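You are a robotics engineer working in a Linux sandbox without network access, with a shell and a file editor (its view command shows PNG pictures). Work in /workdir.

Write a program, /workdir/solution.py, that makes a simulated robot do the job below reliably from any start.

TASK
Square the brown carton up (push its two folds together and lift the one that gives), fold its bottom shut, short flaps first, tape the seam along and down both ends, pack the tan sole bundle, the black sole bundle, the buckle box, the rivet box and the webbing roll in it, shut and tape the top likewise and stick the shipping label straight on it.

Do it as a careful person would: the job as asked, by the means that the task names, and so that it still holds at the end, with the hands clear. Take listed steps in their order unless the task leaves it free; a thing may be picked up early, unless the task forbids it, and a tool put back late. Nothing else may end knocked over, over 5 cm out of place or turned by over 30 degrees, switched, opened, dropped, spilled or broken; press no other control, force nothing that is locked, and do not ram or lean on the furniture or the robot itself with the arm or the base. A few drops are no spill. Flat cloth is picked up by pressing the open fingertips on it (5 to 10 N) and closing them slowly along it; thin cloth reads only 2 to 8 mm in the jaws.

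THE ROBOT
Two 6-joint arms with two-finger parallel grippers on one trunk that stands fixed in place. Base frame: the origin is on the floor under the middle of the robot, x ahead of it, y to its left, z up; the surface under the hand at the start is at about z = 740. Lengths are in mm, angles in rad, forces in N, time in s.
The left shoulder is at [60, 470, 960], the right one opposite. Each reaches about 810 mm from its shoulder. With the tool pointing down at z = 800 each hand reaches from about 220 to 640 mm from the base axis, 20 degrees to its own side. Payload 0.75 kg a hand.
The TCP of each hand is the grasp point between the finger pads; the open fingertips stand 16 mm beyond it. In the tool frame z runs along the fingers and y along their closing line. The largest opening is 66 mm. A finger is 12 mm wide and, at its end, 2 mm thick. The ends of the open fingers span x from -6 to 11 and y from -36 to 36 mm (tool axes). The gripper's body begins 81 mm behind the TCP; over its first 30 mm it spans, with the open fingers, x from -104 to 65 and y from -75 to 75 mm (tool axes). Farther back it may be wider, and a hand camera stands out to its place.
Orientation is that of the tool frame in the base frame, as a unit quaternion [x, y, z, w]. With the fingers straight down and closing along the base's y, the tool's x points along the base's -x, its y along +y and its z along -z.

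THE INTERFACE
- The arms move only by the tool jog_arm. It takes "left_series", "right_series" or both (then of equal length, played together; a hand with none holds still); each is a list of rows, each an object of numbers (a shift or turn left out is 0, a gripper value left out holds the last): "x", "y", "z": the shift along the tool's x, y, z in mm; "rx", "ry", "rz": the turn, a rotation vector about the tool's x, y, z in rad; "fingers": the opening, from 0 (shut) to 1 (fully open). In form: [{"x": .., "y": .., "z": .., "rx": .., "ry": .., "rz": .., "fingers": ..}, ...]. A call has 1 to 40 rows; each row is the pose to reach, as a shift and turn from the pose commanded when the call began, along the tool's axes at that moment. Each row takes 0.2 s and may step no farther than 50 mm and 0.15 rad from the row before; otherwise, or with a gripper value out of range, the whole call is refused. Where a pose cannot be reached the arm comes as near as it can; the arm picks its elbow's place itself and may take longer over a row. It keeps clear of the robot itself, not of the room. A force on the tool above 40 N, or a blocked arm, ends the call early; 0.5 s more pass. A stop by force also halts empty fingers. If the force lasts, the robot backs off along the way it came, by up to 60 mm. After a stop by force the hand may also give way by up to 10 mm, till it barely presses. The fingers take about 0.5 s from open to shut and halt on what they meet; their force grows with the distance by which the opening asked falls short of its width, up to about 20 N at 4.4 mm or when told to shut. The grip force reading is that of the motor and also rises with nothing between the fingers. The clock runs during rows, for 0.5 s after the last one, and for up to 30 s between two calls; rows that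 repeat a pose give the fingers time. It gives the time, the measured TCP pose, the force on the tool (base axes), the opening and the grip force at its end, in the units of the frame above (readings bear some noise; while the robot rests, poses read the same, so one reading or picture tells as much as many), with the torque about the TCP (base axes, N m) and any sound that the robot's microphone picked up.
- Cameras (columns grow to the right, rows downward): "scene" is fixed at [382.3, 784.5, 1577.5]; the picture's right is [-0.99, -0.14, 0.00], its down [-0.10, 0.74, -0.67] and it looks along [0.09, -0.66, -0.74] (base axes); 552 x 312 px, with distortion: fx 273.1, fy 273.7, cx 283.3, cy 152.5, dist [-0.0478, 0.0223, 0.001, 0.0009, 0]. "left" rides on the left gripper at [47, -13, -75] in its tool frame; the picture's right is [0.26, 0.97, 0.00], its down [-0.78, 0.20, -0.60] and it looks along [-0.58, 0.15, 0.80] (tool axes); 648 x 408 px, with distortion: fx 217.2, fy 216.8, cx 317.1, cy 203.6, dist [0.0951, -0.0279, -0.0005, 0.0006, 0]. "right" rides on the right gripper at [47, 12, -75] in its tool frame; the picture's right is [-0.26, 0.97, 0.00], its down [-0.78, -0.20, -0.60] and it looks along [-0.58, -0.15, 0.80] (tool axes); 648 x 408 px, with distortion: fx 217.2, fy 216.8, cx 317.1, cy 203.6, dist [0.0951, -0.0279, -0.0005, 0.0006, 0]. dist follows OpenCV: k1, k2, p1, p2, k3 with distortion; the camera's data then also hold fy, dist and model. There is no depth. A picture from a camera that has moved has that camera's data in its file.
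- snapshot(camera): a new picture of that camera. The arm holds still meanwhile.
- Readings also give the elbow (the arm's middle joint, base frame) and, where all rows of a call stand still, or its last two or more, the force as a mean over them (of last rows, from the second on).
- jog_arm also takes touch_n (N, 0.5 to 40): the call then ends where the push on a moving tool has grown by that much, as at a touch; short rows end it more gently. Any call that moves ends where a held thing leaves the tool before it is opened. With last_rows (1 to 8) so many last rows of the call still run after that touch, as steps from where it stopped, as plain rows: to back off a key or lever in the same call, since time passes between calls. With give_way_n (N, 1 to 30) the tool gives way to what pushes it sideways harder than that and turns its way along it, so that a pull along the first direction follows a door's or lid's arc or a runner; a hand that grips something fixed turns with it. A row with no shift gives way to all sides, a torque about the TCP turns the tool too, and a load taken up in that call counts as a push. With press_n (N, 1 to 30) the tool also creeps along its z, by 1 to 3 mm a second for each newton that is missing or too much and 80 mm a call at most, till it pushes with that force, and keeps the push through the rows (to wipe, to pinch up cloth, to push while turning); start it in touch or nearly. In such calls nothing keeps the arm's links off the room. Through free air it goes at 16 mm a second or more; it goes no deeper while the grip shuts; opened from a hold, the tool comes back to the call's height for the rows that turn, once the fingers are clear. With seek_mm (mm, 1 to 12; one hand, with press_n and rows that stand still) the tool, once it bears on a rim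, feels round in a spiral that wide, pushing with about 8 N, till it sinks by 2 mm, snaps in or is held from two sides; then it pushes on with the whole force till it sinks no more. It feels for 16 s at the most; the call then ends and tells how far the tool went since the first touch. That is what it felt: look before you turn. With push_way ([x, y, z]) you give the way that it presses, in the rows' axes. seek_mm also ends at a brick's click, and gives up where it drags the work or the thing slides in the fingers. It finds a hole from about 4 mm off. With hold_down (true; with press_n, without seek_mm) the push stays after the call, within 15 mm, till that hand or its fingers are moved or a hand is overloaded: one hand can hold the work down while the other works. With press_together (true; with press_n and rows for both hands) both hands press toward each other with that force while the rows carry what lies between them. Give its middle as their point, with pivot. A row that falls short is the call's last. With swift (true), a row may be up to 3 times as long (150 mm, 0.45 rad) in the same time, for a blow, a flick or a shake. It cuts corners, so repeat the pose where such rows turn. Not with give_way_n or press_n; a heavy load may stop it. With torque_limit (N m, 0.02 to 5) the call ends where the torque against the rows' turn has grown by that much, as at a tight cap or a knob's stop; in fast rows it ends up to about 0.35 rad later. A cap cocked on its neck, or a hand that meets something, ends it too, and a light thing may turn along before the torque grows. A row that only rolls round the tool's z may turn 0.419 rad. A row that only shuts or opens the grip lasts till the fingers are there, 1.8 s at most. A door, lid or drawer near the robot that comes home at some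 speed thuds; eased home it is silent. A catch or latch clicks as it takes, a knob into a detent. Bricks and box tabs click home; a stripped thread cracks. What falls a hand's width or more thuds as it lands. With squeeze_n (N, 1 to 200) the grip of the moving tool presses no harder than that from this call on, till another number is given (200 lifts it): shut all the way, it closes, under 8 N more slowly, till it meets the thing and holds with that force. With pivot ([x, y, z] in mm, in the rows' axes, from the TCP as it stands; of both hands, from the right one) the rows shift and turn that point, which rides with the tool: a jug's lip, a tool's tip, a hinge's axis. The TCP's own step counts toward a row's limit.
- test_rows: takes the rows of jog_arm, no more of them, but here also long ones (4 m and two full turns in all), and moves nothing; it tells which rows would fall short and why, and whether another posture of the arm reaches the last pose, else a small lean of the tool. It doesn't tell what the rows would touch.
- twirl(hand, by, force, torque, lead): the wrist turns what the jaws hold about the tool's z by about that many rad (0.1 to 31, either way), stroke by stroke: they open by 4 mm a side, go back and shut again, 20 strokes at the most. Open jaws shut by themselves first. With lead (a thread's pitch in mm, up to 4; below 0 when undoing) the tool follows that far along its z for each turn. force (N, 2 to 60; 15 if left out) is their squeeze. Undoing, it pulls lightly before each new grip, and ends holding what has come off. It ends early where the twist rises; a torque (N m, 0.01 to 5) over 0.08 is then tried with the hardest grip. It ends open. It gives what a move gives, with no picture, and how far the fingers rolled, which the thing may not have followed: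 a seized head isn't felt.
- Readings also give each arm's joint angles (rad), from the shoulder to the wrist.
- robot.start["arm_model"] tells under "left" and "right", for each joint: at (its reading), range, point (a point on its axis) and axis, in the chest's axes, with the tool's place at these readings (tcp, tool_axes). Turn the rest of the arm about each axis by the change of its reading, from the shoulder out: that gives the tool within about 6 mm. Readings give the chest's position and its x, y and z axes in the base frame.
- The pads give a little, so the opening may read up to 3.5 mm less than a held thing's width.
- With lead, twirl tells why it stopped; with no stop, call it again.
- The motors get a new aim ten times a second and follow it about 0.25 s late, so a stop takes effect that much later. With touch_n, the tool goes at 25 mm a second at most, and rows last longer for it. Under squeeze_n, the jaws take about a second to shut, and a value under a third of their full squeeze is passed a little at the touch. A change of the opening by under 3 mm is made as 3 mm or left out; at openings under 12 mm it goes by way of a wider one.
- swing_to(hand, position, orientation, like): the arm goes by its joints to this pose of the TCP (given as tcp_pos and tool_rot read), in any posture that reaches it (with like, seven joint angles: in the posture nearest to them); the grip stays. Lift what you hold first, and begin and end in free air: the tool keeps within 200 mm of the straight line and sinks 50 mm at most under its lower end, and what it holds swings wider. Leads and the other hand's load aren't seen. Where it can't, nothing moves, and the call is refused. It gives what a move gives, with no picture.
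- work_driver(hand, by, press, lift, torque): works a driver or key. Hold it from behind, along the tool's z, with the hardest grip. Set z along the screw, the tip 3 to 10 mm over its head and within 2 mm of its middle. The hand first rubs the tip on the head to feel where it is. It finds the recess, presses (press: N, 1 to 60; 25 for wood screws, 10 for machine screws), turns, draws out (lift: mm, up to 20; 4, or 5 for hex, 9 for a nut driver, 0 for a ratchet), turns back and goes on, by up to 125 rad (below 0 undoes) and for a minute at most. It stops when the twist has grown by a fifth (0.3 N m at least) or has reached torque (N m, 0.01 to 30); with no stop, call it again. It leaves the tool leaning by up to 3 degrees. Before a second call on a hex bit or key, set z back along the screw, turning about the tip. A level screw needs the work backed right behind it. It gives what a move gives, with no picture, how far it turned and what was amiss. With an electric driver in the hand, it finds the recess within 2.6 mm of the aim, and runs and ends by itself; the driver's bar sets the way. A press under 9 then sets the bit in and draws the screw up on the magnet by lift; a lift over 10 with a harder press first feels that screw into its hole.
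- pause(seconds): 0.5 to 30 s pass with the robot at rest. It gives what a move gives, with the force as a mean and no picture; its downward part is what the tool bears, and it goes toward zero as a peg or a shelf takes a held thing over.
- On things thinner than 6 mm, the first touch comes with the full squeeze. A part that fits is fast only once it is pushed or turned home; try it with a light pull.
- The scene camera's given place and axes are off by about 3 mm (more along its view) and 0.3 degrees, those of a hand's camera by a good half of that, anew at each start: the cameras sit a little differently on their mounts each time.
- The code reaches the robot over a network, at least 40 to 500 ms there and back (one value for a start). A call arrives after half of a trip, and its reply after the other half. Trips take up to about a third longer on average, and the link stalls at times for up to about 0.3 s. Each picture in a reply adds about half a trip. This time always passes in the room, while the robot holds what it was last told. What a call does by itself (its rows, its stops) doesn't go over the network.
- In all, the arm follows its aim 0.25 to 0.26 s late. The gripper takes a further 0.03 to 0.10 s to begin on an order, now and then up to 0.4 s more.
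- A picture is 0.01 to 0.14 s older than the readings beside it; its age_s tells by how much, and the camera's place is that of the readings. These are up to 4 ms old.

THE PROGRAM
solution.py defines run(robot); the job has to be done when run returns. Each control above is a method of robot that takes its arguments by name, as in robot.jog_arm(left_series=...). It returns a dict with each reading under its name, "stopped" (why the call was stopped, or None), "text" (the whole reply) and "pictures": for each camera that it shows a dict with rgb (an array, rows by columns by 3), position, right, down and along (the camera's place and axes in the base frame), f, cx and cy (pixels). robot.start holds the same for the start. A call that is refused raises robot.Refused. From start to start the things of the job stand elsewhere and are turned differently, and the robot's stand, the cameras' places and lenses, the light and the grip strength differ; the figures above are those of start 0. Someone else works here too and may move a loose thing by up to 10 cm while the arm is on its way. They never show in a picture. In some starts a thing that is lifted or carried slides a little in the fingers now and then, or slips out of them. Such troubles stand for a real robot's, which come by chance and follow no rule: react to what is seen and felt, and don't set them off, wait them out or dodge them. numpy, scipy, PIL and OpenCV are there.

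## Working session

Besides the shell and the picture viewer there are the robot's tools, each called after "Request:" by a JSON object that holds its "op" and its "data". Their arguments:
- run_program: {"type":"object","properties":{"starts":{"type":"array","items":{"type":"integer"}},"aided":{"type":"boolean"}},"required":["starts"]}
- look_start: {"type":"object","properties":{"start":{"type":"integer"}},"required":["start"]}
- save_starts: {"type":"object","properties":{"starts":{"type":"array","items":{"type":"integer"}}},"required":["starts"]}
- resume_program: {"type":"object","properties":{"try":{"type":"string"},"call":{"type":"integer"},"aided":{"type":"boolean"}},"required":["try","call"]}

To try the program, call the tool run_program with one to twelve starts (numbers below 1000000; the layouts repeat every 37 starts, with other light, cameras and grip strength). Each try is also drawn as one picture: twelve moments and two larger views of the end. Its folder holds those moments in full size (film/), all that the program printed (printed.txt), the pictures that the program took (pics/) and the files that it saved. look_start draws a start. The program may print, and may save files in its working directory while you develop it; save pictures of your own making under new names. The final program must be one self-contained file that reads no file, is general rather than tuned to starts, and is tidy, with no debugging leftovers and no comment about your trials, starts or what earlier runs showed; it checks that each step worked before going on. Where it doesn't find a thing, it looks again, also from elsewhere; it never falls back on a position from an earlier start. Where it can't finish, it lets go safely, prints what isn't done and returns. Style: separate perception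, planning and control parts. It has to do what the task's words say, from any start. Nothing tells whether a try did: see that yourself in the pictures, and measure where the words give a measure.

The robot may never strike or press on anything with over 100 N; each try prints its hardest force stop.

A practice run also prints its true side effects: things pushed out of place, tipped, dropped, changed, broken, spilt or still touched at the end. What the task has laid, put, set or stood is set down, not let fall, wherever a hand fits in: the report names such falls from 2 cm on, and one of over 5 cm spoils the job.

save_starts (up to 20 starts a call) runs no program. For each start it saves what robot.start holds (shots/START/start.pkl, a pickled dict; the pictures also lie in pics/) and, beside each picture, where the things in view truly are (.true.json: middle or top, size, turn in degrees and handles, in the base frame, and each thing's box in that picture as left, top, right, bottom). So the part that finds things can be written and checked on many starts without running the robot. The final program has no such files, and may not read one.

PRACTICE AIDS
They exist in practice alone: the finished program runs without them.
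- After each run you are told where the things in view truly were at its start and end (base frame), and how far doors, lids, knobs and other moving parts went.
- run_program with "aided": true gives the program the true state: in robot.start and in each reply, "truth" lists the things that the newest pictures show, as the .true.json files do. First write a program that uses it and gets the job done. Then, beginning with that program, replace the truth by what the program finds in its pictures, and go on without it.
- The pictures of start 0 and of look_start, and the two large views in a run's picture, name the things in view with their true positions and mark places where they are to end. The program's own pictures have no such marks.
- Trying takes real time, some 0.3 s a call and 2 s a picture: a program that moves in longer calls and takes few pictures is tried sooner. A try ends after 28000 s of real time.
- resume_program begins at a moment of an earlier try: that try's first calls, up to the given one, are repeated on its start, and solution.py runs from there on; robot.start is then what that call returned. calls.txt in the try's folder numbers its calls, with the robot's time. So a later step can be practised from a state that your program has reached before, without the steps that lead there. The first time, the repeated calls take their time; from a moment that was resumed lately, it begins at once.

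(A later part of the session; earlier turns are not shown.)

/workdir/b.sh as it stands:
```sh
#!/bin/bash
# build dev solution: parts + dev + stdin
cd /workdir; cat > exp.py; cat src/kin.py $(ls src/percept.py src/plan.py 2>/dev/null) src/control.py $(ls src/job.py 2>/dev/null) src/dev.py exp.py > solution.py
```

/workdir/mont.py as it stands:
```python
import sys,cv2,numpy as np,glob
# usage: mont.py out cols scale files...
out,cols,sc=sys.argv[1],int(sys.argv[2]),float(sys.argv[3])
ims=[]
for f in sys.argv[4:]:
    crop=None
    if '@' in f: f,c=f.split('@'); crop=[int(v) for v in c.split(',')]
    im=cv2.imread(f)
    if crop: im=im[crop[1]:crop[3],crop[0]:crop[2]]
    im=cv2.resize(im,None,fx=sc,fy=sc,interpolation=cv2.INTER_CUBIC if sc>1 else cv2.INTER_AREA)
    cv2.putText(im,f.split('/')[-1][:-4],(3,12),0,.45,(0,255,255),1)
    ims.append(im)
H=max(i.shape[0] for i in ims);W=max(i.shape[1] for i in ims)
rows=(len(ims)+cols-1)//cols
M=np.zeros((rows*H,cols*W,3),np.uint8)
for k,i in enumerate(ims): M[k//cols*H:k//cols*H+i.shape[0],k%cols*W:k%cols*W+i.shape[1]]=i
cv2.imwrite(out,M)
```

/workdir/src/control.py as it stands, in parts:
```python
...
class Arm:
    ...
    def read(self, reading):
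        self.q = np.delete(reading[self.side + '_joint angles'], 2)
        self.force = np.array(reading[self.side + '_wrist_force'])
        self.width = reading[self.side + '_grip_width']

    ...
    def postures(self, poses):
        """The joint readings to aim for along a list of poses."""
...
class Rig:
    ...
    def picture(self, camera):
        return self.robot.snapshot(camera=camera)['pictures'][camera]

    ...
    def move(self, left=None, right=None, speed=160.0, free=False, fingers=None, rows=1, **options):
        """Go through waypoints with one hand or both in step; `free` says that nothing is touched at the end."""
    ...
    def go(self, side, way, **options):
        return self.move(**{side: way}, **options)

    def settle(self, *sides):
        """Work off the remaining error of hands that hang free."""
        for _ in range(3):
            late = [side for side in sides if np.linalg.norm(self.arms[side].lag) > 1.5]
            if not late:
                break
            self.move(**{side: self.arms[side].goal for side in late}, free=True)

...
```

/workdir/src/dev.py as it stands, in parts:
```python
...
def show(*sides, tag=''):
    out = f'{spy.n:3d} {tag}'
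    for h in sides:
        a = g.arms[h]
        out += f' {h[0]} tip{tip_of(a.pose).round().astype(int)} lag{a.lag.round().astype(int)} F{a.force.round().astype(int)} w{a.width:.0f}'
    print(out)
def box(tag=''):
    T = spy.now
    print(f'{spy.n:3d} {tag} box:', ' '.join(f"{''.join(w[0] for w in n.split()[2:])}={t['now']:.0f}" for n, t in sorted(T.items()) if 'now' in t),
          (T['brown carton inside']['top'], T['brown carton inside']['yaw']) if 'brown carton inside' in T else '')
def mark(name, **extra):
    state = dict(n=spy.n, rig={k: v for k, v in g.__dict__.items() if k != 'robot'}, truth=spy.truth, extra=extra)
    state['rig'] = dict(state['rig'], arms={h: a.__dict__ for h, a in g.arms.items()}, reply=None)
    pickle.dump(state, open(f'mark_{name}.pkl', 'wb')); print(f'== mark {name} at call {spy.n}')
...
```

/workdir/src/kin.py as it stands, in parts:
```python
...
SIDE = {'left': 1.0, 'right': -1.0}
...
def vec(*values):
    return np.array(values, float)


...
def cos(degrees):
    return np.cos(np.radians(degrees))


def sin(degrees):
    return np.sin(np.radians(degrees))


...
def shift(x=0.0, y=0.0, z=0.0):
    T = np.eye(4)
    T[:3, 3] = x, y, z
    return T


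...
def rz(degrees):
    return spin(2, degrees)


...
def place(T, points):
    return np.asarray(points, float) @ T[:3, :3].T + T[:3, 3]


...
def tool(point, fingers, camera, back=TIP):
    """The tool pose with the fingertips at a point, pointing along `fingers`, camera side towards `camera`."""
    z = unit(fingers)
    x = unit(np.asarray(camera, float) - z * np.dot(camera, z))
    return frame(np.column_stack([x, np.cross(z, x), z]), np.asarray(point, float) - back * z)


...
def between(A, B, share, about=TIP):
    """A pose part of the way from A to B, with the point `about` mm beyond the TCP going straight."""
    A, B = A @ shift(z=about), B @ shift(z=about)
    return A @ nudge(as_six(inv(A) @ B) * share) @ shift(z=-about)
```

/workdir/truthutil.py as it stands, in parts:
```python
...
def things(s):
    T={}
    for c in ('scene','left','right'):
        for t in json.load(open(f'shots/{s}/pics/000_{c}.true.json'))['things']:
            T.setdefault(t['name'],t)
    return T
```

Request:
{"op": "resume_program", "data": {"try": "runs/009_start1", "call": 11, "aided": true}}

```text
start 1: the program ran to its end; ended at 56 s after 29 calls; force stops 1, the hardest at 40 N; side effects: none; picture: runs/014_start1/film.png
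truly, at the start (base frame, mm): tan sole bundle middle [405.0, -250.0, 768.0], turned -87.0 degrees; brown carton inside top [395.0, 100.0, 823.0], turned -90.0 degrees; black sole bundle middle [405.0, -340.0, 768.0], turned -87.0 degrees; buckle box middle [560.0, -242.0, 767.0], turned -94.0 degrees; rivet box middle [560.0, -320.0, 765.0], turned -94.0 degrees; webbing roll middle [545.0, -403.0, 761.0], turned -90.0 degrees; shipping label middle [525.0, 460.0, 824.0], turned -90.0 degrees; brown carton right bottom flap middle [353.0, -90.0, 745.0], turned to -0.0 degrees (shut 90.0, open 0.0); brown carton back bottom flap middle [349.0, -60.0, 751.0], turned to 0.0 degrees (shut 90.0, open 0.0); brown carton back wall middle [440.0, -60.0, 751.0], turned to 178.0 degrees (shut 90.0, open 0.0); sample board middle [470.0, -325.0, 744.0], turned -90.0 degrees; brown carton left bottom flap middle [353.0, 130.0, 748.0], turned to 0.0 degrees (shut 90.0, open 0.0); brown carton front bottom flap middle [349.0, 100.0, 742.0], turned to 0.0 degrees (shut 90.0, open 0.0); brown carton back top flap middle [531.0, -60.0, 751.0], turned to 0.0 degrees (shut 90.0, open 0.0); brown carton left wall middle [440.0, 130.0, 748.0], turned to 2.0 degrees (shut 90.0, open 0.0); brown carton left top flap middle [527.0, 130.0, 748.0], turned to 0.0 degrees (shut 90.0, open 0.0)
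truly, at the end (base frame, mm): tan sole bundle middle [405.0, -250.0, 768.0], turned -87.0 degrees; brown carton inside top [393.0, 80.0, 823.0], turned -86.0 degrees; black sole bundle middle [405.0, -340.0, 768.0], turned -87.0 degrees; buckle box middle [560.0, -242.0, 767.0], turned -94.0 degrees; rivet box middle [560.0, -320.0, 765.0], turned -94.0 degrees; webbing roll middle [545.0, -403.0, 761.0], turned -90.0 degrees; shipping label middle [525.0, 460.0, 824.0], turned -90.0 degrees; brown carton left wall middle [435.0, 113.0, 748.0], turned to 2.0 degrees (shut 90.0, open 0.0); brown carton left bottom flap middle [348.0, 108.0, 748.0], turned to 0.0 degrees (shut 90.0, open 0.0); brown carton front bottom flap middle [346.0, 78.0, 742.0], turned to 0.0 degrees (shut 90.0, open 0.0); brown carton left top flap middle [523.0, 119.0, 748.0], turned to 0.0 degrees (shut 90.0, open 0.0); brown carton front top flap middle [528.0, 89.0, 742.0], turned to 0.0 degrees (shut 90.0, open 0.0); red tape gun middle [450.0, 303.0, 778.0], turned 3.0 degrees; brown carton right bottom flap middle [362.0, -112.0, 745.0], turned to -0.0 degrees (shut 90.0, open 0.0); brown carton back bottom flap middle [356.0, -82.0, 751.0], turned to 0.0 degrees (shut 90.0, open 0.0); brown carton back wall middle [448.0, -76.0, 751.0], turned to 178.0 degrees (shut 90.0, open 0.0)
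truly, parts that move: brown carton right bottom flap turns from 90 (shut) to 0 (open) degrees: -0 at the start, -0 to -0 on the way, -0 at the end; brown carton back bottom flap turns from 90 (shut) to 0 (open) degrees: 0 at the start, 0 to 0 on the way, 0 at the end; brown carton back wall turns from 90 (shut) to 0 (open) degrees: 178 at the start, 178 to 178 on the way, 178 at the end; brown carton left bottom flap turns from 90 (shut) to 0 (open) degrees: 0 at the start, 0 to 0 on the way, 0 at the end; brown carton front bottom flap turns from 90 (shut) to 0 (open) degrees: 0 at the start, 0 to 0 on the way, 0 at the end; brown carton back top flap turns from 90 (shut) to 0 (open) degrees: 0 at the start, 0 to 0 on the way, 0 at the end; brown carton left wall turns from 90 (shut) to 0 (open) degrees: 2 at the start, 2 to 2 on the way, 2 at the end; brown carton left top flap turns from 90 (shut) to 0 (open) degrees: 0 at the start, 0 to 0 on the way, 0 at the end
asured one
 18 5 16 ang 2.0 l tip[399 198 747] lag[0 0 0] F[1 0 0] w0 r tip[ 400 -157  763] lag[0 0 0] F[-1 -2  1] w0
 19 5 18 ang 2.0 l tip[394 189 749] lag[ -8 -22   5] F[ 3 -1 -3] w0 r tip[ 393 -145  769] lag[-9 26 10] F[ 1  1 -3] w0
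 20 5 20 ang 2.0 l tip[393 188 750] lag[ -9 -23   6] F[2 2 0] w0 r tip[ 391 -142  770] lag[-11  29  11] F[ 2  0 -3] w0
 21 5 23 ang 2.0 l tip[388 177 751] lag[-14 -33   7] F[ 3 -2 -2] w0 r tip[ 387 -137  770] lag[-15  34  11] F[ 2  0 -2] w0
 22 5 26 ang 2.0 l tip[384 174 751] lag[-18 -37   7] F[ 1  0 -2] w0 r tip[ 384 -133  772] lag[-18  38  13] F[ 1  0 -2] w0
 23 10 18 ang 2.0 l tip[388 177 752] lag[-14 -33   8] F[-1  1 -2] w0 r tip[ 391 -138  784] lag[-11  32  12] F[-1 -1 -3] w0
 24 15 14 ang 2.0 l tip[393 180 752] lag[ -9 -27   8] F[-1  1 -1] w0 r tip[ 393 -143  796] lag[-9 27 10] F[ 0  0 -3] w0
 25 22 12 ang 2.0 l tip[397 180 754] lag[ -5 -23  10] F[-2  1  0] w0 r tip[ 393 -143  814] lag[-9 25  9] F[ 0  1 -2] w0
 26 30 10 ang 2.0 l tip[402 177 756] lag[  0 -18  12] F[-1  2  1] w0 r tip[ 394 -143  834] lag[-8 23  8] F[ 1 -1 -3] w0
 27 40 10 ang 2.0 l tip[400 164 758] lag[ -2 -19  14] F[-3  3  1] w0 r tip[ 396 -142  856] lag[-6 19  8] F[ 0  0 -3] w0
 28 50 10 ang 2.0 l tip[399 149 757] lag[ -3 -19  13] F[-3  3  1] w0 r tip[ 396 -138  877] lag[-6 19  9] F[ 0  0 -2] w0
 29 60 10 ang 2.0 l tip[399 131 759] lag[ -3 -20  15] F[0 0 2] w0 r tip[ 395 -132  892] lag[-7 19  8] F[ 1  0 -3] w0
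 30 70 10 ang 2.0 l tip[398 114 758] lag[ -4 -18  15] F[-2  2  2] w0 r tip[ 395 -126  904] lag[-7 19  8] F[-1 -1 -3] w0
 31 80 10 ang 2.0 l tip[397  94 759] lag[ -5 -18  15] F[-4  2  2] w0 r tip[ 394 -119  913] lag[-8 19 10] F[-3 -3 -1] w0
 32 90 10 ang 2.0 l tip[395  73 760] lag[ -7 -18  16] F[-3  2  1] w0 r tip[ 394 -111  916] lag[-8 20 11] F[-3 -3 -1] w0
 32  box: bbf=0 btf=0 bw=178 fbf=0 lbf=0 ltf=0 lw=2 rw=2 ([393.0, 80.0, 823.0], -86.0)
== mark up at call 34
 35 85 0 ang 2.0 l tip[407  99 752] lag[ 5 -2  8] F[ 4 -3 -4] w0 r tip[ 407 -133  911] lag[5 1 6] F[5 3 0] w0
 36 75 0 ang 2.0 l tip[407 121 751] lag[ 5 -1  7] F[ 3 -2 -3] w0 r tip[ 405 -141  904] lag[3 1 4] F[5 3 0] w0
 37 65 0 ang 2.0 l tip[407 140 751] lag[ 5 -2  7] F[ 3 -3 -3] w0 r tip[ 405 -147  895] lag[3 1 5] F[0 1 1] w0
 37  box: bbf=0 bw=178 fbf=0 ftf=0 lbf=0 ltf=0 lw=2 rw=2 ([393.0, 80.0, 823.0], -86.0)
 38  box: bbf=0 bw=178 fbf=0 ftf=0 lbf=0 ltf=0 lw=2 rw=2 ([393.0, 80.0, 823.0], -86.0)
 39  box: bbf=0 bw=178 fbf=0 ftf=0 lbf=0 ltf=0 lw=2 rw=2 ([393.0, 80.0, 823.0], -86.0)
```

```bash
cd /workdir && head -16 runs/014_start1/printed.txt
```

```text
 16  l tip[402 212 743] lag[0 1 0] F[-4  2  2] w0 r tip[ 403 -172  751] lag[ 1 -1  0] F[-3 -3  1] w0
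 17 2 16 ang 2.0 l tip[402 211 744] lag[0 0 0] F[-3 18  0] w0 r tip[ 405 -171  751] lag[3 0 1] F[ -2 -18   2] w0
   !!18 stops so far: 1, the hardest at 40 N / stopped in row 2 (left hand): the force on the tool passed its limit at 40 N (the readings are from after the stop); the commanded pose is now the measured one
 18 5 16 ang 2.0 l tip[399 198 747] lag[0 0 0] F[1 0 0] w0 r tip[ 400 -157  763] lag[0 0 0] F[-1 -2  1] w0
 19 5 18 ang 2.0 l tip[394 189 749] lag[ -8 -22   5] F[ 3 -1 -3] w0 r tip[ 393 -145  769] lag[-9 26 10] F[ 1  1 -3] w0
 20 5 20 ang 2.0 l tip[393 188 750] lag[ -9 -23   6] F[2 2 0] w0 r tip[ 391 -142  770] lag[-11  29  11] F[ 2  0 -3] w0
 21 5 23 ang 2.0 l tip[388 177 751] lag[-14 -33   7] F[ 3 -2 -2] w0 r tip[ 387 -137  770] lag[-15  34  11] F[ 2  0 -2] w0
 22 5 26 ang 2.0 l tip[384 174 751] lag[-18 -37   7] F[ 1  0 -2] w0 r tip[ 384 -133  772] lag[-18  38  13] F[ 1  0 -2] w0
 23 10 18 ang 2.0 l tip[388 177 752] lag[-14 -33   8] F[-1  1 -2] w0 r tip[ 391 -138  784] lag[-11  32  12] F[-1 -1 -3] w0
 24 15 14 ang 2.0 l tip[393 180 752] lag[ -9 -27   8] F[-1  1 -1] w0 r tip[ 393 -143  796] lag[-9 27 10] F[ 0  0 -3] w0
 25 22 12 ang 2.0 l tip[397 180 754] lag[ -5 -23  10] F[-2  1  0] w0 r tip[ 393 -143  814] lag[-9 25  9] F[ 0  1 -2] w0
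 26 30 10 ang 2.0 l tip[402 177 756] lag[  0 -18  12] F[-1  2  1] w0 r tip[ 394 -143  834] lag[-8 23  8] F[ 1 -1 -3] w0
 27 40 10 ang 2.0 l tip[400 164 758] lag[ -2 -19  14] F[-3  3  1] w0 r tip[ 396 -142  856] lag[-6 19  8] F[ 0  0 -3] w0
 28 50 10 ang 2.0 l tip[399 149 757] lag[ -3 -19  13] F[-3  3  1] w0 r tip[ 396 -138  877] lag[-6 19  9] F[ 0  0 -2] w0
 29 60 10 ang 2.0 l tip[399 131 759] lag[ -3 -20  15] F[0 0 2] w0 r tip[ 395 -132  892] lag[-7 19  8] F[ 1  0 -3] w0
 30 70 10 ang 2.0 l tip[398 114 758] lag[ -4 -18  15] F[-2  2  2] w0 r tip[ 395 -126  904] lag[-7 19  8] F[-1 -1 -3] w0
```

```bash
cd /workdir && ./b.sh <<'E'
def ang():
    for n, t in spy.now.items():
        if n.endswith(('left wall', 'right wall')): return t['now']
        if n.endswith('back wall'): return 180 - t['now']
    return -1
RESUME=('009_start1','down')
def main():
    yl=210; yr=-170; zl=S['zl']-2; zr=S['zr']-2
    g.move(shift(z=100)@L.goal,shift(z=100)@R.goal)
    def Lp(x,z,t=30): return tool((x,22,z),(sin(t),0,-cos(t)),(-1,0,0))
    def Rf(y,z,t=22): return tool((425,y,z),(0,sin(t),-cos(t)),(0,-1,0))
    g.move(Lp(322,820),Rf(yr-18,820),fingers={'left':0,'right':60},free=True)
    g.move(Lp(322,768),Rf(yr-18,zr+14),free=True); g.settle('left','right')
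    g.picture('left'); g.picture('right'); g.picture('scene')
    g.move(Lp(322,zl+10),Rf(yr-18,zr+4),speed=20); show('left','right'); box()
    g.move(Lp(322,zl+10),rows=3,push={'left':(0,0,-12)}); show('left','right'); box()
    g.move(right=Rf(yr-5,zr+4),speed=20); show('left','right'); box()
    g.move(right=Rf(yr+2,zr+4),speed=20); show('left','right'); box()
    mark('pinned')
    def at(a,t=22,**k):
        g.move(right=Rf(-10-158*cos(a),zr+4+158*sin(a),t),speed=30); show('left','right',tag=f'{a} ang {ang()}')
    for a in (3,6,10,15): at(a); 
    box(); g.picture('scene'); g.picture('left'); mark('a15')
    for a in (20,25,30,40,50,60,70,80,90): at(a)
    box(); g.picture('scene'); g.picture('left'); mark('a90')
E
python3 mock.py 1 | grep -i -E "trouble|row"
```

```text
(no output)
```

Request:
{"op": "resume_program", "data": {"try": "runs/009_start1", "call": 11, "aided": true}}

```text
start 1: the program ran to its end; ended at 49 s after 30 calls; force stops 0; side effects: carton back bottom is still touched; picture: runs/015_start1/film.png
truly, at the start (base frame, mm): tan sole bundle middle [405.0, -250.0, 768.0], turned -87.0 degrees; brown carton inside top [395.0, 100.0, 823.0], turned -90.0 degrees; black sole bundle middle [405.0, -340.0, 768.0], turned -87.0 degrees; buckle box middle [560.0, -242.0, 767.0], turned -94.0 degrees; rivet box middle [560.0, -320.0, 765.0], turned -94.0 degrees; webbing roll middle [545.0, -403.0, 761.0], turned -90.0 degrees; shipping label middle [525.0, 460.0, 824.0], turned -90.0 degrees; brown carton right bottom flap middle [353.0, -90.0, 745.0], turned to -0.0 degrees (shut 90.0, open 0.0); brown carton back bottom flap middle [349.0, -60.0, 751.0], turned to 0.0 degrees (shut 90.0, open 0.0); brown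 carton back wall middle [440.0, -60.0, 751.0], turned to 178.0 degrees (shut 90.0, open 0.0); sample board middle [470.0, -325.0, 744.0], turned -90.0 degrees; brown carton left bottom flap middle [353.0, 130.0, 748.0], turned to 0.0 degrees (shut 90.0, open 0.0); brown carton front bottom flap middle [349.0, 100.0, 742.0], turned to 0.0 degrees (shut 90.0, open 0.0); brown carton back top flap middle [531.0, -60.0, 751.0], turned to 0.0 degrees (shut 90.0, open 0.0); brown carton left wall middle [440.0, 130.0, 748.0], turned to 2.0 degrees (shut 90.0, open 0.0); brown carton left top flap middle [527.0, 130.0, 748.0], turned to 0.0 degrees (shut 90.0, open 0.0)
truly, at the end (base frame, mm): brown carton middle [440.0, 100.0, 743.0], turned -90.0 degrees; tan sole bundle middle [405.0, -250.0, 768.0], turned -88.0 degrees; brown carton inside top [396.0, 100.0, 825.0], turned -90.0 degrees; black sole bundle middle [405.0, -340.0, 768.0], turned -87.0 degrees; buckle box middle [560.0, -242.0, 767.0], turned -94.0 degrees; rivet box middle [560.0, -320.0, 765.0], turned -94.0 degrees; shipping label middle [525.0, 460.0, 824.0], turned -90.0 degrees; brown carton back bottom flap middle [350.0, -61.0, 752.0], turned to 2.3 degrees (shut 90.0, open 0.0); brown carton front bottom flap middle [349.0, 99.0, 743.0], turned to 0.5 degrees (shut 90.0, open 0.0); brown carton right bottom flap middle [354.0, -91.0, 746.0], turned to -1.8 degrees (shut 90.0, open 0.0); brown carton left bottom flap middle [353.0, 129.0, 749.0], turned to -0.2 degrees (shut 90.0, open 0.0); brown carton back wall middle [441.0, -60.0, 754.0], turned to 178.0 degrees (shut 90.0, open 0.0); brown carton left wall middle [440.0, 130.0, 749.0], turned to 2.0 degrees (shut 90.0, open 0.0); brown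 carton back top flap middle [532.0, -60.0, 754.0], turned to 0.0 degrees (shut 90.0, open 0.0); brown carton front top flap middle [532.0, 100.0, 743.0], turned to 0.0 degrees (shut 90.0, open 0.0); brown carton left top flap middle [528.0, 130.0, 749.0], turned to 0.0 degrees (shut 90.0, open 0.0)
truly, parts that move: brown carton right bottom flap turns from 90 (shut) to 0 (open) degrees: -0 at the start, -1.8 to -0 on the way, -1.8 at the end; brown carton back bottom flap turns from 90 (shut) to 0 (open) degrees: 0 at the start, 0 to 2.4 on the way, 2.3 at the end; brown carton back wall turns from 90 (shut) to 0 (open) degrees: 178 at the start, 178 to 178 on the way, 178 at the end; brown carton left bottom flap turns from 90 (shut) to 0 (open) degrees: 0 at the start, -0.2 to 0 on the way, -0.2 at the end; brown carton front bottom flap turns from 90 (shut) to 0 (open) degrees: 0 at the start, 0 to 0.5 on the way, 0.5 at the end; brown carton back top flap turns from 90 (shut) to 0 (open) degrees: 0 at the start, 0 to 0 on the way, 0 at the end; brown carton left wall turns from 90 (shut) to 0 (open) degrees: 2 at the start, 2 to 2 on the way, 2 at the end; brown carton left top flap turns from 90 (shut) to 0 (open) degrees: 0 at the start, 0 to 0 on the way, 0 at the end
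21  l tip[324  19 757] lag[ 2 -3  4] F[-2  4  2] w0 r tip[ 425 -188  747] lag[0 0 1] F[-2 -1  5] w60
 21  box: bbf=0 bw=178 fbf=0 lbf=0 lw=2 rbf=-0 rtf=-0 rw=2 ([395.0, 99.0, 823.0], -90.0)
 22  l tip[324  18 757] lag[ 2 -4  5] F[-2  3 14] w0 r tip[ 425 -188  747] lag[0 0 1] F[-2 -1  2] w60
 22  box: bbf=1 bw=178 fbf=0 lbf=0 lw=2 rbf=-0 rtf=-0 rw=2 ([396.0, 99.0, 823.0], -90.0)
 23  l tip[324  18 757] lag[ 2 -4  4] F[-2  3 15] w0 r tip[ 425 -175  746] lag[0 0 0] F[-4 -3  1] w60
 23  box: bbf=1 btf=0 bw=178 fbf=0 lbf=0 rbf=-0 rtf=-0 rw=2 ([396.0, 99.0, 823.0], -90.0)
 24  l tip[324  18 757] lag[ 2 -4  4] F[-3  4 16] w0 r tip[ 426 -172  744] lag[ 1 -4 -1] F[-4 -4  1] w60
 24  box: bbf=1 btf=0 bw=178 fbf=0 lbf=0 rbf=-1 rtf=-0 rw=2 ([396.0, 100.0, 824.0], -90.0)
== mark pinned at call 24
 25 3 ang 2.0 l tip[324  18 757] lag[ 2 -4  4] F[-2  5 15] w0 r tip[ 425 -173  750] lag[ 0 -5 -4] F[-1 -4 -3] w60
 26 6 ang 2.0 l tip[324  18 757] lag[ 2 -4  4] F[-2  4 16] w0 r tip[ 424 -167  760] lag[-1  1 -2] F[-1 -1 -3] w60
 27 10 ang 2.0 l tip[324  18 757] lag[ 2 -4  5] F[-2  4 15] w0 r tip[ 426 -165  771] lag[ 1  0 -2] F[ 0  0 -2] w60
 28 15 ang 2.0 l tip[324  18 757] lag[ 2 -4  5] F[-3  3 15] w0 r tip[ 425 -164  784] lag[ 0 -1 -2] F[-2 -1 -2] w60
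 28  box: bbf=2 btf=0 bw=178 fbf=0 lbf=-0 lw=2 rbf=-2 rtf=-0 rw=2 ([396.0, 100.0, 825.0], -90.0)
== mark a15 at call 30
 31 20 ang 2.0 l tip[324  18 757] lag[ 2 -4  5] F[-1  4 16] w0 r tip[ 424 -159  798] lag[-1 -1 -2] F[ 0 -1 -4] w60
 32 25 ang 2.0 l tip[324  18 757] lag[ 2 -4  5] F[-3  4 15] w0 r tip[ 425 -153  810] lag[ 0  0 -2] F[ 0  0 -2] w60
 33 30 ang 2.0 l tip[324  18 757] lag[ 2 -4  5] F[-2  4 15] w0 r tip[ 425 -147  822] lag[ 0  0 -2] F[-1  0 -4] w60
 34 40 ang 2.0 l tip[324  18 757] lag[ 2 -4  5] F[-3  4 15] w0 r tip[ 425 -132  845] lag[ 0 -1 -3] F[ 0 -2 -3] w60
 35 50 ang 2.0 l tip[324  18 757] lag[ 2 -4  5] F[-2  3 15] w0 r tip[ 425 -112  866] lag[ 0 -1 -1] F[-3 -3  0] w60
 36 60 ang 2.0 l tip[324  19 756] lag[ 2 -3  4] F[-2  4 15] w0 r tip[425 -89 883] lag[0 0 1] F[-5 -4  0] w60
 37 70 ang 2.0 l tip[324  19 756] lag[ 2 -3  4] F[-1  2 16] w0 r tip[425 -64 895] lag[0 0 1] F[-4 -4  0] w60
 38 80 ang 2.0 l tip[324  19 756] lag[ 2 -3  4] F[-2  3 15] w0 r tip[425 -38 903] lag[ 0 -1  1] F[-5 -5 -1] w60
 39 90 ang 2.0 l tip[324  19 756] lag[ 2 -3  4] F[-2  4 14] w0 r tip[425 -10 905] lag[0 0 1] F[-5 -6 -1] w60
 39  box: bbf=2 btf=0 bw=178 fbf=0 lbf=-0 lw=2 rbf=-2 rw=2 ([396.0, 100.0, 825.0], -90.0)
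== mark a90 at call 41
```

```bash
cd /workdir && head -12 runs/015_start1/printed.txt
```

```text
 21  l tip[324  19 757] lag[ 2 -3  4] F[-2  4  2] w0 r tip[ 425 -188  747] lag[0 0 1] F[-2 -1  5] w60
 21  box: bbf=0 bw=178 fbf=0 lbf=0 lw=2 rbf=-0 rtf=-0 rw=2 ([395.0, 99.0, 823.0], -90.0)
 22  l tip[324  18 757] lag[ 2 -4  5] F[-2  3 14] w0 r tip[ 425 -188  747] lag[0 0 1] F[-2 -1  2] w60
 22  box: bbf=1 bw=178 fbf=0 lbf=0 lw=2 rbf=-0 rtf=-0 rw=2 ([396.0, 99.0, 823.0], -90.0)
 23  l tip[324  18 757] lag[ 2 -4  4] F[-2  3 15] w0 r tip[ 425 -175  746] lag[0 0 0] F[-4 -3  1] w60
 23  box: bbf=1 btf=0 bw=178 fbf=0 lbf=0 rbf=-0 rtf=-0 rw=2 ([396.0, 99.0, 823.0], -90.0)
 24  l tip[324  18 757] lag[ 2 -4  4] F[-3  4 16] w0 r tip[ 426 -172  744] lag[ 1 -4 -1] F[-4 -4  1] w60
 24  box: bbf=1 btf=0 bw=178 fbf=0 lbf=0 rbf=-1 rtf=-0 rw=2 ([396.0, 100.0, 824.0], -90.0)
== mark pinned at call 24
 25 3 ang 2.0 l tip[324  18 757] lag[ 2 -4  4] F[-2  5 15] w0 r tip[ 425 -173  750] lag[ 0 -5 -4] F[-1 -4 -3] w60
 26 6 ang 2.0 l tip[324  18 757] lag[ 2 -4  4] F[-2  4 16] w0 r tip[ 424 -167  760] lag[-1  1 -2] F[-1 -1 -3] w60
 27 10 ang 2.0 l tip[324  18 757] lag[ 2 -4  5] F[-2  4 15] w0 r tip[ 426 -165  771] lag[ 1  0 -2] F[ 0  0 -2] w60
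```

```bash
cd /workdir
ls runs/015_start1/*.png; python3 mont.py v/a.png 2 1 runs/015_start1/p016_left.png runs/015_start1/p017_right.png shots/1/pics/000_left.png shots/1/pics/000_right.png; cat shots/1/pics/000_left.json | head -c 900; python3 -c "
import pickle
d=pickle.load(open('shots/1/start.pkl','rb')); print({k:(v if k!='rgb' else v.shape) for k,v in d['pictures']['left'].items()})"
```

```text
runs/015_start1/film.png
runs/015_start1/p000_right.png
runs/015_start1/p018_left.png
runs/015_start1/p019_right.png
runs/015_start1/p020_scene.png
runs/015_start1/p029_scene.png
runs/015_start1/p030_left.png
runs/015_start1/p040_scene.png
runs/015_start1/p041_left.png
{"position": [224.4, 89.1, 1144.4], "right": [-0.2516, 0.9676, 0.021], "down": [0.7816, 0.1902, 0.5942], "along": [0.5709, 0.1659, -0.8041], "f": 217.2, "cx": 317.1, "cy": 203.6, "fy": 216.8, "dist": [0.0951, -0.0279, -0.0005, 0.0006, 0], "model": "radial", "age_s": 0.042}{'position': array([ 224.4,   89.1, 1144.4]), 'right': array([-0.2516,  0.9676,  0.021 ]), 'down': array([0.7816, 0.1902, 0.5942]), 'along': array([ 0.5709,  0.1659, -0.8041]), 'f': 217.2, 'cx': 317.1, 'cy': 203.6, 'fy': 216.8, 'dist': array([ 0.0951, -0.0279, -0.0005,  0.0006,  0.    ]), 'model': 'radial', 'age_s': 0.042, 'rgb': (408, 648, 3)}[ WARN:0@0.010] global loadsave.cpp:275 findDecoder imread_('runs/015_start1/p016_left.png'): can't open/read file: check file path/integrity
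Traceback (most recent call last):
  File "/workdir/mont.py", line 10, in <module>
    im=cv2.resize(im,None,fx=sc,fy=sc,interpolation=cv2.INTER_CUBIC if sc>1 else cv2.INTER_AREA)
cv2.error: OpenCV(4.12.0) /io/opencv/modules/imgproc/src/resize.cpp:4208: error: (-215:Assertion failed) !ssize.empty() in function 'resize'
```

```bash
cd /workdir && python3 mont.py v/a.png 2 1 runs/015_start1/p018_left.png runs/015_start1/p019_right.png shots/1/pics/000_left.png shots/1/pics/000_right.png runs/015_start1/p020_scene.png shots/6/pics/000_scene.png
```

```text
(no output)
```

View /workdir/v/a.png

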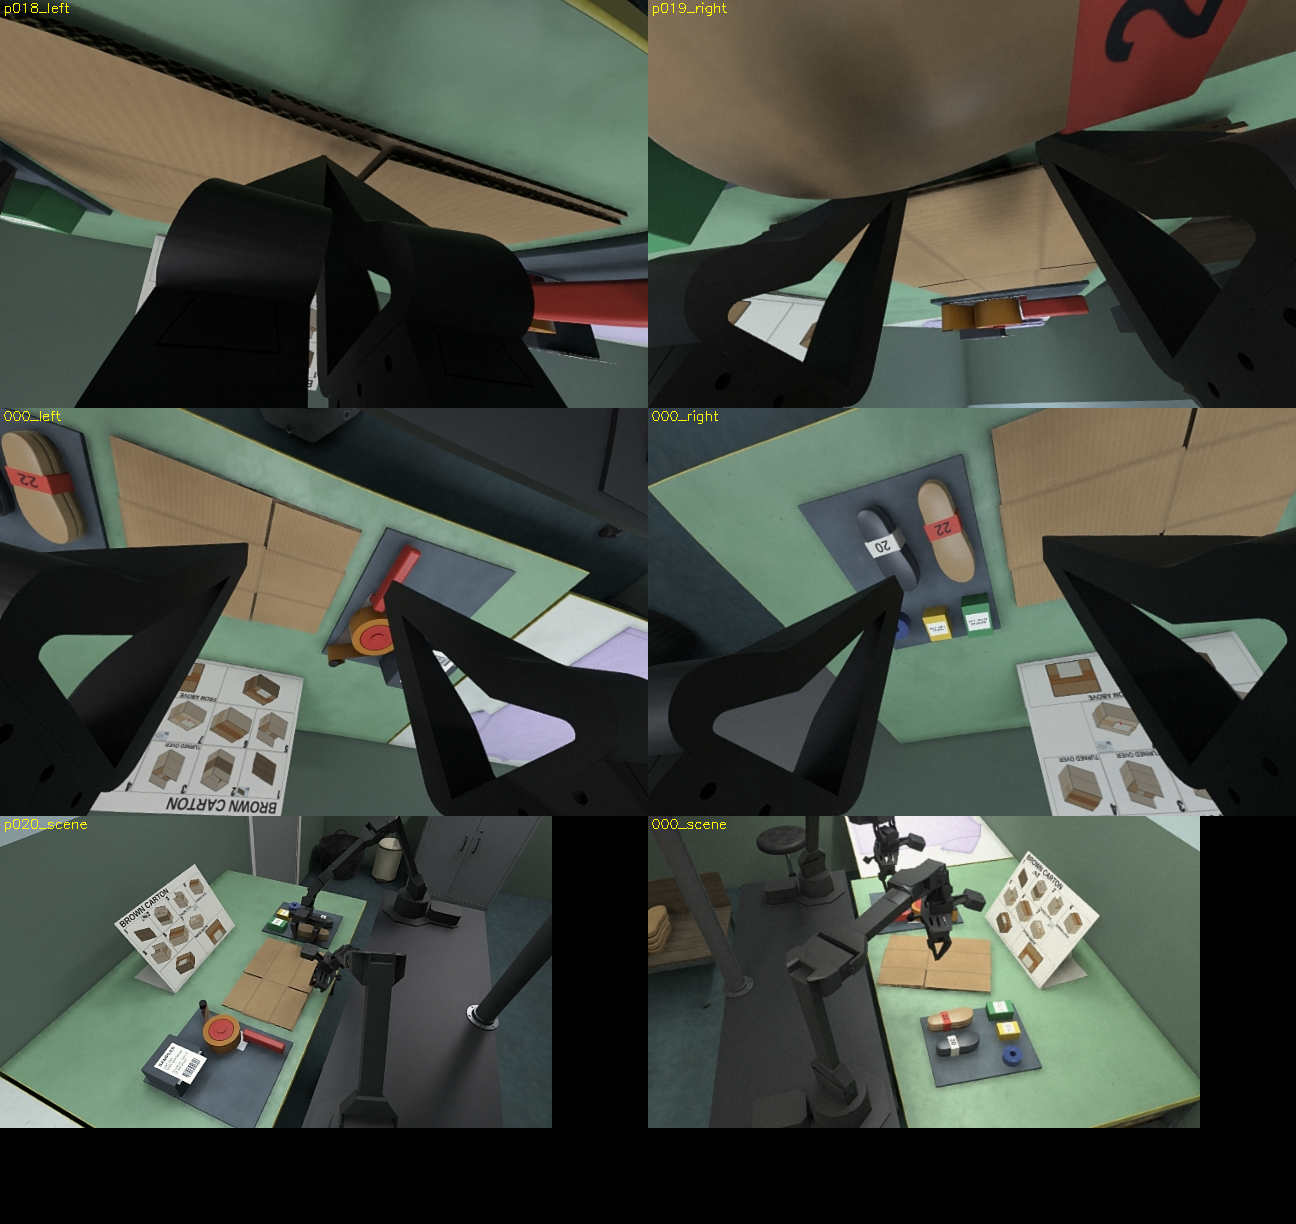

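```bash
cd /workdir && ./b.sh <<'E'
def main():
    rng=np.random.default_rng(5)
    yc=spy.truth['sample board']['centre'][1]+325; xc=spy.truth['sample board']['centre'][0]-470
    for h in SIDE:
        s=SIDE[h]; o='left' if h=='right' else 'right'
        g.go(o,tool((330,-s*400,1000),(0,0,-1),(-1,0,0)),free=True)
        n=0
        while n<22:
            p=vec(rng.uniform(330,520)+xc,yc+s*rng.uniform(-40,330),rng.uniform(900,1020))
            tilt=rng.uniform(0,50); az=rng.uniform(-150,60)*s; yaw=rng.uniform(-100,100)
            T=tool(p,(sin(tilt)*cos(az),sin(tilt)*sin(az),-cos(tilt)),(-cos(yaw),-sin(yaw),0))
            cam=place(T,(47,0,-75)); look=T[:3,:3]@vec(-.2,0,1); 
            hit=cam+look*(740-cam[2])/look[2]
            if not(300<hit[0]-xc<620 and abs(hit[1]-yc)<380): continue
            try:
                a=g.arms[h]; tr=[between(a.goal,T,k/20) for k in range(1,21)]; qs=np.array(a.postures(tr))
                if np.abs(qs[:,4]).min()<0.25 or min(place(t,[(-104,0,-150),(-104,0,-95),(0,75,-81),(0,-75,-81)])[:,2].min() for t in tr)<860: continue
            except Trouble: continue
            if g.go(h,T,free=True): print('stopped'); continue
            g.picture(h); n+=1
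        g.go(h,tool((330,s*400,1000),(0,0,-1),(-1,0,0)),free=True)
    g.picture('scene')
E
python3 mock.py 1 | grep -i -E "trouble|row"
```

```text
(no output)
```

Request:
{"op": "run_program", "data": {"starts": [1,2,3], "aided": true}}

```text
start 1: the program ran to its end; ended at 176 s after 93 calls; force stops 0; side effects: none; picture: runs/016_start1/film.png
truly, at the start (base frame, mm): tan sole bundle middle [405.0, -250.0, 768.0], turned -87.0 degrees; brown carton inside top [395.0, 100.0, 823.0], turned -90.0 degrees; black sole bundle middle [405.0, -340.0, 768.0], turned -87.0 degrees; buckle box middle [560.0, -242.0, 767.0], turned -94.0 degrees; rivet box middle [560.0, -320.0, 765.0], turned -94.0 degrees; webbing roll middle [545.0, -403.0, 761.0], turned -90.0 degrees; shipping label middle [525.0, 460.0, 824.0], turned -90.0 degrees; brown carton right bottom flap middle [353.0, -90.0, 745.0], turned to -0.0 degrees (shut 90.0, open 0.0); brown carton back bottom flap middle [349.0, -60.0, 751.0], turned to 0.0 degrees (shut 90.0, open 0.0); brown carton back wall middle [440.0, -60.0, 751.0], turned to 178.0 degrees (shut 90.0, open 0.0); sample board middle [470.0, -325.0, 744.0], turned -90.0 degrees; brown carton left bottom flap middle [353.0, 130.0, 748.0], turned to 0.0 degrees (shut 90.0, open 0.0); brown carton front bottom flap middle [349.0, 100.0, 742.0], turned to 0.0 degrees (shut 90.0, open 0.0); brown carton back top flap middle [531.0, -60.0, 751.0], turned to 0.0 degrees (shut 90.0, open 0.0); brown carton left wall middle [440.0, 130.0, 748.0], turned to 2.0 degrees (shut 90.0, open 0.0); brown carton left top flap middle [527.0, 130.0, 748.0], turned to 0.0 degrees (shut 90.0, open 0.0)
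truly, at the end (base frame, mm): tan sole bundle middle [405.0, -250.0, 768.0], turned -87.0 degrees; black sole bundle middle [405.0, -340.0, 768.0], turned -87.0 degrees; buckle box middle [560.0, -242.0, 767.0], turned -94.0 degrees; rivet box middle [560.0, -320.0, 765.0], turned -94.0 degrees; webbing roll middle [545.0, -403.0, 761.0], turned -90.0 degrees; shipping label middle [525.0, 460.0, 824.0], turned -90.0 degrees; red tape gun middle [453.0, 311.0, 778.0], turned 0.0 degrees; tape and label board middle [460.0, 385.0, 744.0], turned -90.0 degrees; sample board middle [470.0, -325.0, 744.0], turned -90.0 degrees; label feeder middle [551.0, 460.0, 786.0], turned -90.0 degrees; brown carton left bottom flap middle [353.0, 130.0, 748.0], turned to 0.0 degrees (shut 90.0, open 0.0); brown carton left wall middle [440.0, 130.0, 748.0], turned to 2.0 degrees (shut 90.0, open 0.0); brown carton front bottom flap middle [349.0, 100.0, 742.0], turned to 0.0 degrees (shut 90.0, open 0.0); brown carton right bottom flap middle [353.0, -90.0, 745.0], turned to -0.0 degrees (shut 90.0, open 0.0); brown carton right wall middle [440.0, -90.0, 745.0], turned to 2.0 degrees (shut 90.0, open 0.0); brown carton left top flap middle [527.0, 130.0, 748.0], turned to 0.0 degrees (shut 90.0, open 0.0)
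truly, parts that move: brown carton right bottom flap turns from 90 (shut) to 0 (open) degrees: -0 at the start, -0 to -0 on the way, -0 at the end; brown carton back bottom flap turns from 90 (shut) to 0 (open) degrees: 0 at the start, 0 to 0 on the way, 0 at the end; brown carton back wall turns from 90 (shut) to 0 (open) degrees: 178 at the start, 178 to 178 on the way, 178 at the end; brown carton left bottom flap turns from 90 (shut) to 0 (open) degrees: 0 at the start, 0 to 0 on the way, 0 at the end; brown carton front bottom flap turns from 90 (shut) to 0 (open) degrees: 0 at the start, 0 to 0 on the way, 0 at the end; brown carton back top flap turns from 90 (shut) to 0 (open) degrees: 0 at the start, 0 to 0 on the way, 0 at the end; brown carton left wall turns from 90 (shut) to 0 (open) degrees: 2 at the start, 2 to 2 on the way, 2 at the end; brown carton left top flap turns from 90 (shut) to 0 (open) degrees: 0 at the start, 0 to 0 on the way, 0 at the end

start 2: the program ran to its end; ended at 172 s after 93 calls; force stops 0; side effects: none; picture: runs/016_start2/film.png
truly, at the start (base frame, mm): tan sole bundle middle [402.0, -246.0, 768.0], turned -85.0 degrees; brown carton inside top [388.0, 87.0, 823.0], turned -83.0 degrees; black sole bundle middle [405.0, -335.0, 768.0], turned -85.0 degrees; buckle box middle [556.0, -232.0, 767.0], turned -92.0 degrees; rivet box middle [559.0, -310.0, 765.0], turned -92.0 degrees; webbing roll middle [547.0, -394.0, 761.0], turned -88.0 degrees; shipping label middle [519.0, 455.0, 824.0], turned -94.0 degrees; brown carton left bottom flap middle [342.0, 112.0, 748.0], turned to 0.0 degrees (shut 90.0, open 0.0); brown carton front bottom flap middle [342.0, 81.0, 742.0], turned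 to 0.0 degrees (shut 90.0, open 0.0); brown carton left wall middle [429.0, 123.0, 748.0], turned to 2.0 degrees (shut 90.0, open 0.0); brown carton back bottom flap middle [362.0, -77.0, 751.0], turned to 0.0 degrees (shut 90.0, open 0.0); brown carton left top flap middle [516.0, 134.0, 748.0], turned to 0.0 degrees (shut 90.0, open 0.0); brown carton front top flap middle [523.0, 104.0, 742.0], turned to 0.0 degrees (shut 90.0, open 0.0); brown carton back wall middle [453.0, -66.0, 751.0], turned to 178.0 degrees (shut 90.0, open 0.0); red tape gun middle [438.0, 310.0, 778.0], turned -4.0 degrees; sample board middle [469.0, -318.0, 744.0], turned -88.0 degrees
truly, at the end (base frame, mm): tan sole bundle middle [402.0, -246.0, 768.0], turned -85.0 degrees; brown carton inside top [388.0, 87.0, 823.0], turned -83.0 degrees; black sole bundle middle [405.0, -335.0, 768.0], turned -85.0 degrees; buckle box middle [556.0, -232.0, 767.0], turned -92.0 degrees; rivet box middle [559.0, -310.0, 765.0], turned -92.0 degrees; webbing roll middle [547.0, -394.0, 761.0], turned -88.0 degrees; shipping label middle [519.0, 455.0, 824.0], turned -94.0 degrees; red tape gun middle [438.0, 310.0, 778.0], turned -4.0 degrees; tape and label board middle [449.0, 384.0, 744.0], turned -94.0 degrees; sample board middle [469.0, -318.0, 744.0], turned -88.0 degrees; label feeder middle [545.0, 453.0, 786.0], turned -94.0 degrees; brown carton left bottom flap middle [342.0, 112.0, 748.0], turned to 0.0 degrees (shut 90.0, open 0.0); brown carton left wall middle [429.0, 123.0, 748.0], turned to 2.0 degrees (shut 90.0, open 0.0); brown carton right bottom flap middle [370.0, -107.0, 745.0], turned to -0.0 degrees (shut 90.0, open 0.0); brown carton back bottom flap middle [362.0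, -77.0, 751.0], turned to 0.0 degrees (shut 90.0, open 0.0); brown carton front bottom flap middle [342.0, 81.0, 742.0], turned to 0.0 degrees (shut 90.0, open 0.0)
truly, parts that move: brown carton left bottom flap turns from 90 (shut) to 0 (open) degrees: 0 at the start, 0 to 0 on the way, 0 at the end; brown carton front bottom flap turns from 90 (shut) to 0 (open) degrees: 0 at the start, 0 to 0 on the way, 0 at the end; brown carton left wall turns from 90 (shut) to 0 (open) degrees: 2 at the start, 2 to 2 on the way, 2 at the end; brown carton back bottom flap turns from 90 (shut) to 0 (open) degrees: 0 at the start, 0 to 0 on the way, 0 at the end; brown carton left top flap turns from 90 (shut) to 0 (open) degrees: 0 at the start, 0 to 0 on the way, 0 at the end; brown carton front top flap turns from 90 (shut) to 0 (open) degrees: 0 at the start, 0 to 0 on the way, 0 at the end; brown carton back wall turns from 90 (shut) to 0 (open) degrees: 178 at the start, 178 to 178 on the way, 178 at the end; brown carton back top flap turns from 90 (shut) to 0 (open) degrees: 0 at the start, 0 to 0 on the way, 0 at the end

start 3: the program crashed; ended at 0 s after 0 calls; force stops 0; side effects: none; picture: runs/016_start3/film.png
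truly, at the start (base frame, mm): tan sole bundle middle [402.0, -287.0, 768.0], turned -89.0 degrees; brown carton inside top [408.0, 59.0, 823.0], turned -99.0 degrees; black sole bundle middle [398.0, -377.0, 768.0], turned -89.0 degrees; buckle box middle [557.0, -286.0, 767.0], turned -96.0 degrees; rivet box middle [554.0, -364.0, 765.0], turned -96.0 degrees; webbing roll middle [535.0, -446.0, 761.0], turned -92.0 degrees; shipping label middle [525.0, 410.0, 824.0], turned -90.0 degrees; brown carton left bottom flap middle [370.0, 95.0, 748.0], turned to 0.0 degrees (shut 90.0, open 0.0); brown carton front bottom flap middle [362.0, 66.0, 742.0], turned to 0.0 degrees (shut 90.0, open 0.0); brown carton left wall middle [457.0, 82.0, 748.0], turned to 2.0 degrees (shut 90.0, open 0.0); brown carton right wall middle [422.0, -136.0, 745.0], turned to 2.0 degrees (shut 90.0, open 0.0); brown carton back wall middle [427.0, -106.0, 751.0], turned to 178.0 degrees (shut 90.0, open 0.0); brown carton back bottom flap middle [337.0, -92.0, 751.0], turned to 0.0 degrees (shut 90.0, open 0.0); brown carton right top flap middle [509.0, -149.0, 745.0], turned to -0.0 degrees (shut 90.0, open 0.0); brown carton back top flap middle [517.0, -120.0, 751.0], turned to 0.0 degrees (shut 90.0, open 0.0); brown carton left top flap middle [543.0, 68.0, 748.0], turned to 0.0 degrees (shut 90.0, open 0.0)
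truly, at the end (base frame, mm): tan sole bundle middle [402.0, -287.0, 768.0], turned -89.0 degrees; brown carton inside top [408.0, 59.0, 823.0], turned -99.0 degrees; black sole bundle middle [398.0, -377.0, 768.0], turned -89.0 degrees; buckle box middle [557.0, -286.0, 767.0], turned -96.0 degrees; rivet box middle [554.0, -364.0, 765.0], turned -96.0 degrees; webbing roll middle [535.0, -446.0, 761.0], turned -92.0 degrees; shipping label middle [525.0, 410.0, 824.0], turned -90.0 degrees; brown carton left bottom flap middle [370.0, 95.0, 748.0], turned to 0.0 degrees (shut 90.0, open 0.0); brown carton front bottom flap middle [362.0, 66.0, 742.0], turned to 0.0 degrees (shut 90.0, open 0.0); brown carton left wall middle [457.0, 82.0, 748.0], turned to 2.0 degrees (shut 90.0, open 0.0); brown carton right wall middle [422.0, -136.0, 745.0], turned to 2.0 degrees (shut 90.0, open 0.0); brown carton back wall middle [427.0, -106.0, 751.0], turned to 178.0 degrees (shut 90.0, open 0.0); brown carton back bottom flap middle [337.0, -92.0, 751.0], turned to 0.0 degrees (shut 90.0, open 0.0); brown carton right top flap middle [509.0, -149.0, 745.0], turned to -0.0 degrees (shut 90.0, open 0.0); brown carton back top flap middle [517.0, -120.0, 751.0], turned to 0.0 degrees (shut 90.0, open 0.0); brown carton left top flap middle [543.0, 68.0, 748.0], turned to 0.0 degrees (shut 90.0, open 0.0)
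truly, parts that move: brown carton left bottom flap turns from 90 (shut) to 0 (open) degrees: 0 at the start, 0 to 0 on the way, 0 at the end; brown carton front bottom flap turns from 90 (shut) to 0 (open) degrees: 0 at the start, 0 to 0 on the way, 0 at the end; brown carton left wall turns from 90 (shut) to 0 (open) degrees: 2 at the start, 2 to 2 on the way, 2 at the end; brown carton right wall turns from 90 (shut) to 0 (open) degrees: 2 at the start, 2 to 2 on the way, 2 at the end; brown carton back wall turns from 90 (shut) to 0 (open) degrees: 178 at the start, 178 to 178 on the way, 178 at the end; brown carton back bottom flap turns from 90 (shut) to 0 (open) degrees: 0 at the start, 0 to 0 on the way, 0 at the end; brown carton right top flap turns from 90 (shut) to 0 (open) degrees: -0 at the start, -0 to -0 on the way, -0 at the end; brown carton back top flap turns from 90 (shut) to 0 (open) degrees: 0 at the start, 0 to 0 on the way, 0 at the end
Traceback (most recent call last):
  File "solution.py", line 406, in run
    try: main()
         ~~~~^^
  File "solution.py", line 418, in main
    yc=spy.truth['sample board']['centre'][1]+325; xc=spy.truth['sample board']['centre'][0]-470
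       ~~~~~~~~~^^^^^^^^^^^^^^^^
KeyError: 'sample board'
```

```bash
cd /workdir && cat > colors.py <<'E'
import pickle,numpy as np,cv2,truthutil
exec(open('src/kin.py').read())
def proj(p,P):
    R=np.array([p['right'],p['down'],p['along']]); c=(np.array(P,float)-p['position'])@R.T
    if c[2]<10 or np.hypot(*c[:2])/c[2]>1.7: return None
    K=np.array([[p['f'],0,p['cx']],[0,p['fy'],p['cy']],[0,0,1]])
    return cv2.projectPoints(c[None],np.zeros(3),np.zeros(3),K,p['dist'])[0][0,0]
rows={}
for s in range(37):
    d=pickle.load(open(f'shots/{s}/start.pkl','rb')); T=truthutil.things(s)
    p=d['pictures']['scene']; im=p['rgb'].astype(float)
    def col(P):
        uv=proj(p,P)
        if uv is None: return None
        u,v=np.round(uv).astype(int)
        if not(1<u<550 and 1<v<310): return None
        return np.median(im[v-1:v+2,u-1:u+2].reshape(-1,3),0)
    hsv=cv2.cvtColor(p['rgb'],cv2.COLOR_RGB2HSV)
    pts=[col((x,y,740)) for x in range(380,760,25) for y in range(-500,500,25)]
    pts=np.array([c for c in pts if c is not None]); gr=np.median(pts[(pts[:,1]>pts[:,0]*1.1)&(pts[:,1]>pts[:,2]*1.1)&(pts[:,1]>70)],0)
    rows.setdefault('green',[]).append(gr)
    def loc(n,o):
        if n not in T: return None
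        t=T[n]; return col(place(shift(*t['centre'])@rz(t.get('yaw',0)),o))
    for k,n,o in (('carton','brown carton back top flap',(0,0,2)),('board','tape and label board',(-100,-90,5)),('tan','tan sole bundle',(0,45,19)),('black','black sole bundle',(0,42,19)),('handle','red tape gun',(-100,-13,5))):
        c=loc(n,o)
        if c is not None: rows.setdefault(k,[]).append(c/gr*[115,160,120])
for k,v in rows.items():
    v=np.array(v); f=np.c_[np.log(v[:,0]/v[:,1]),np.log(v[:,2]/v[:,1]),np.log(v[:,1])]
    print(k,len(v),np.median(v,0).round(),np.percentile(f,[10,50,90],0).T.round(2).tolist())
E
python3 colors.py
```

```text
green 37 [134. 172. 139.] [[-0.28, -0.24, -0.2], [-0.26, -0.22, -0.17], [4.99, 5.15, 5.25]]
carton 16 [150. 140.  94.] [[0.06, 0.07, 0.09], [-0.41, -0.4, -0.39], [4.92, 4.94, 4.96]]
tan 37 [161. 153. 109.] [[-0.01, 0.04, 0.07], [-0.38, -0.34, -0.3], [4.75, 5.03, 5.06]]
black 37 [69. 81. 80.] [[-0.18, -0.16, -0.13], [-0.08, -0.03, 0.01], [4.02, 4.4, 4.55]]
handle 23 [108.  42.  34.] [[0.53, 0.93, 1.08], [-0.23, -0.16, -0.11], [2.82, 3.73, 4.47]]
board 2 [ 80. 101.  98.] [[-0.23, -0.23, -0.23], [-0.04, -0.03, -0.03], [4.57, 4.61, 4.65]]
```

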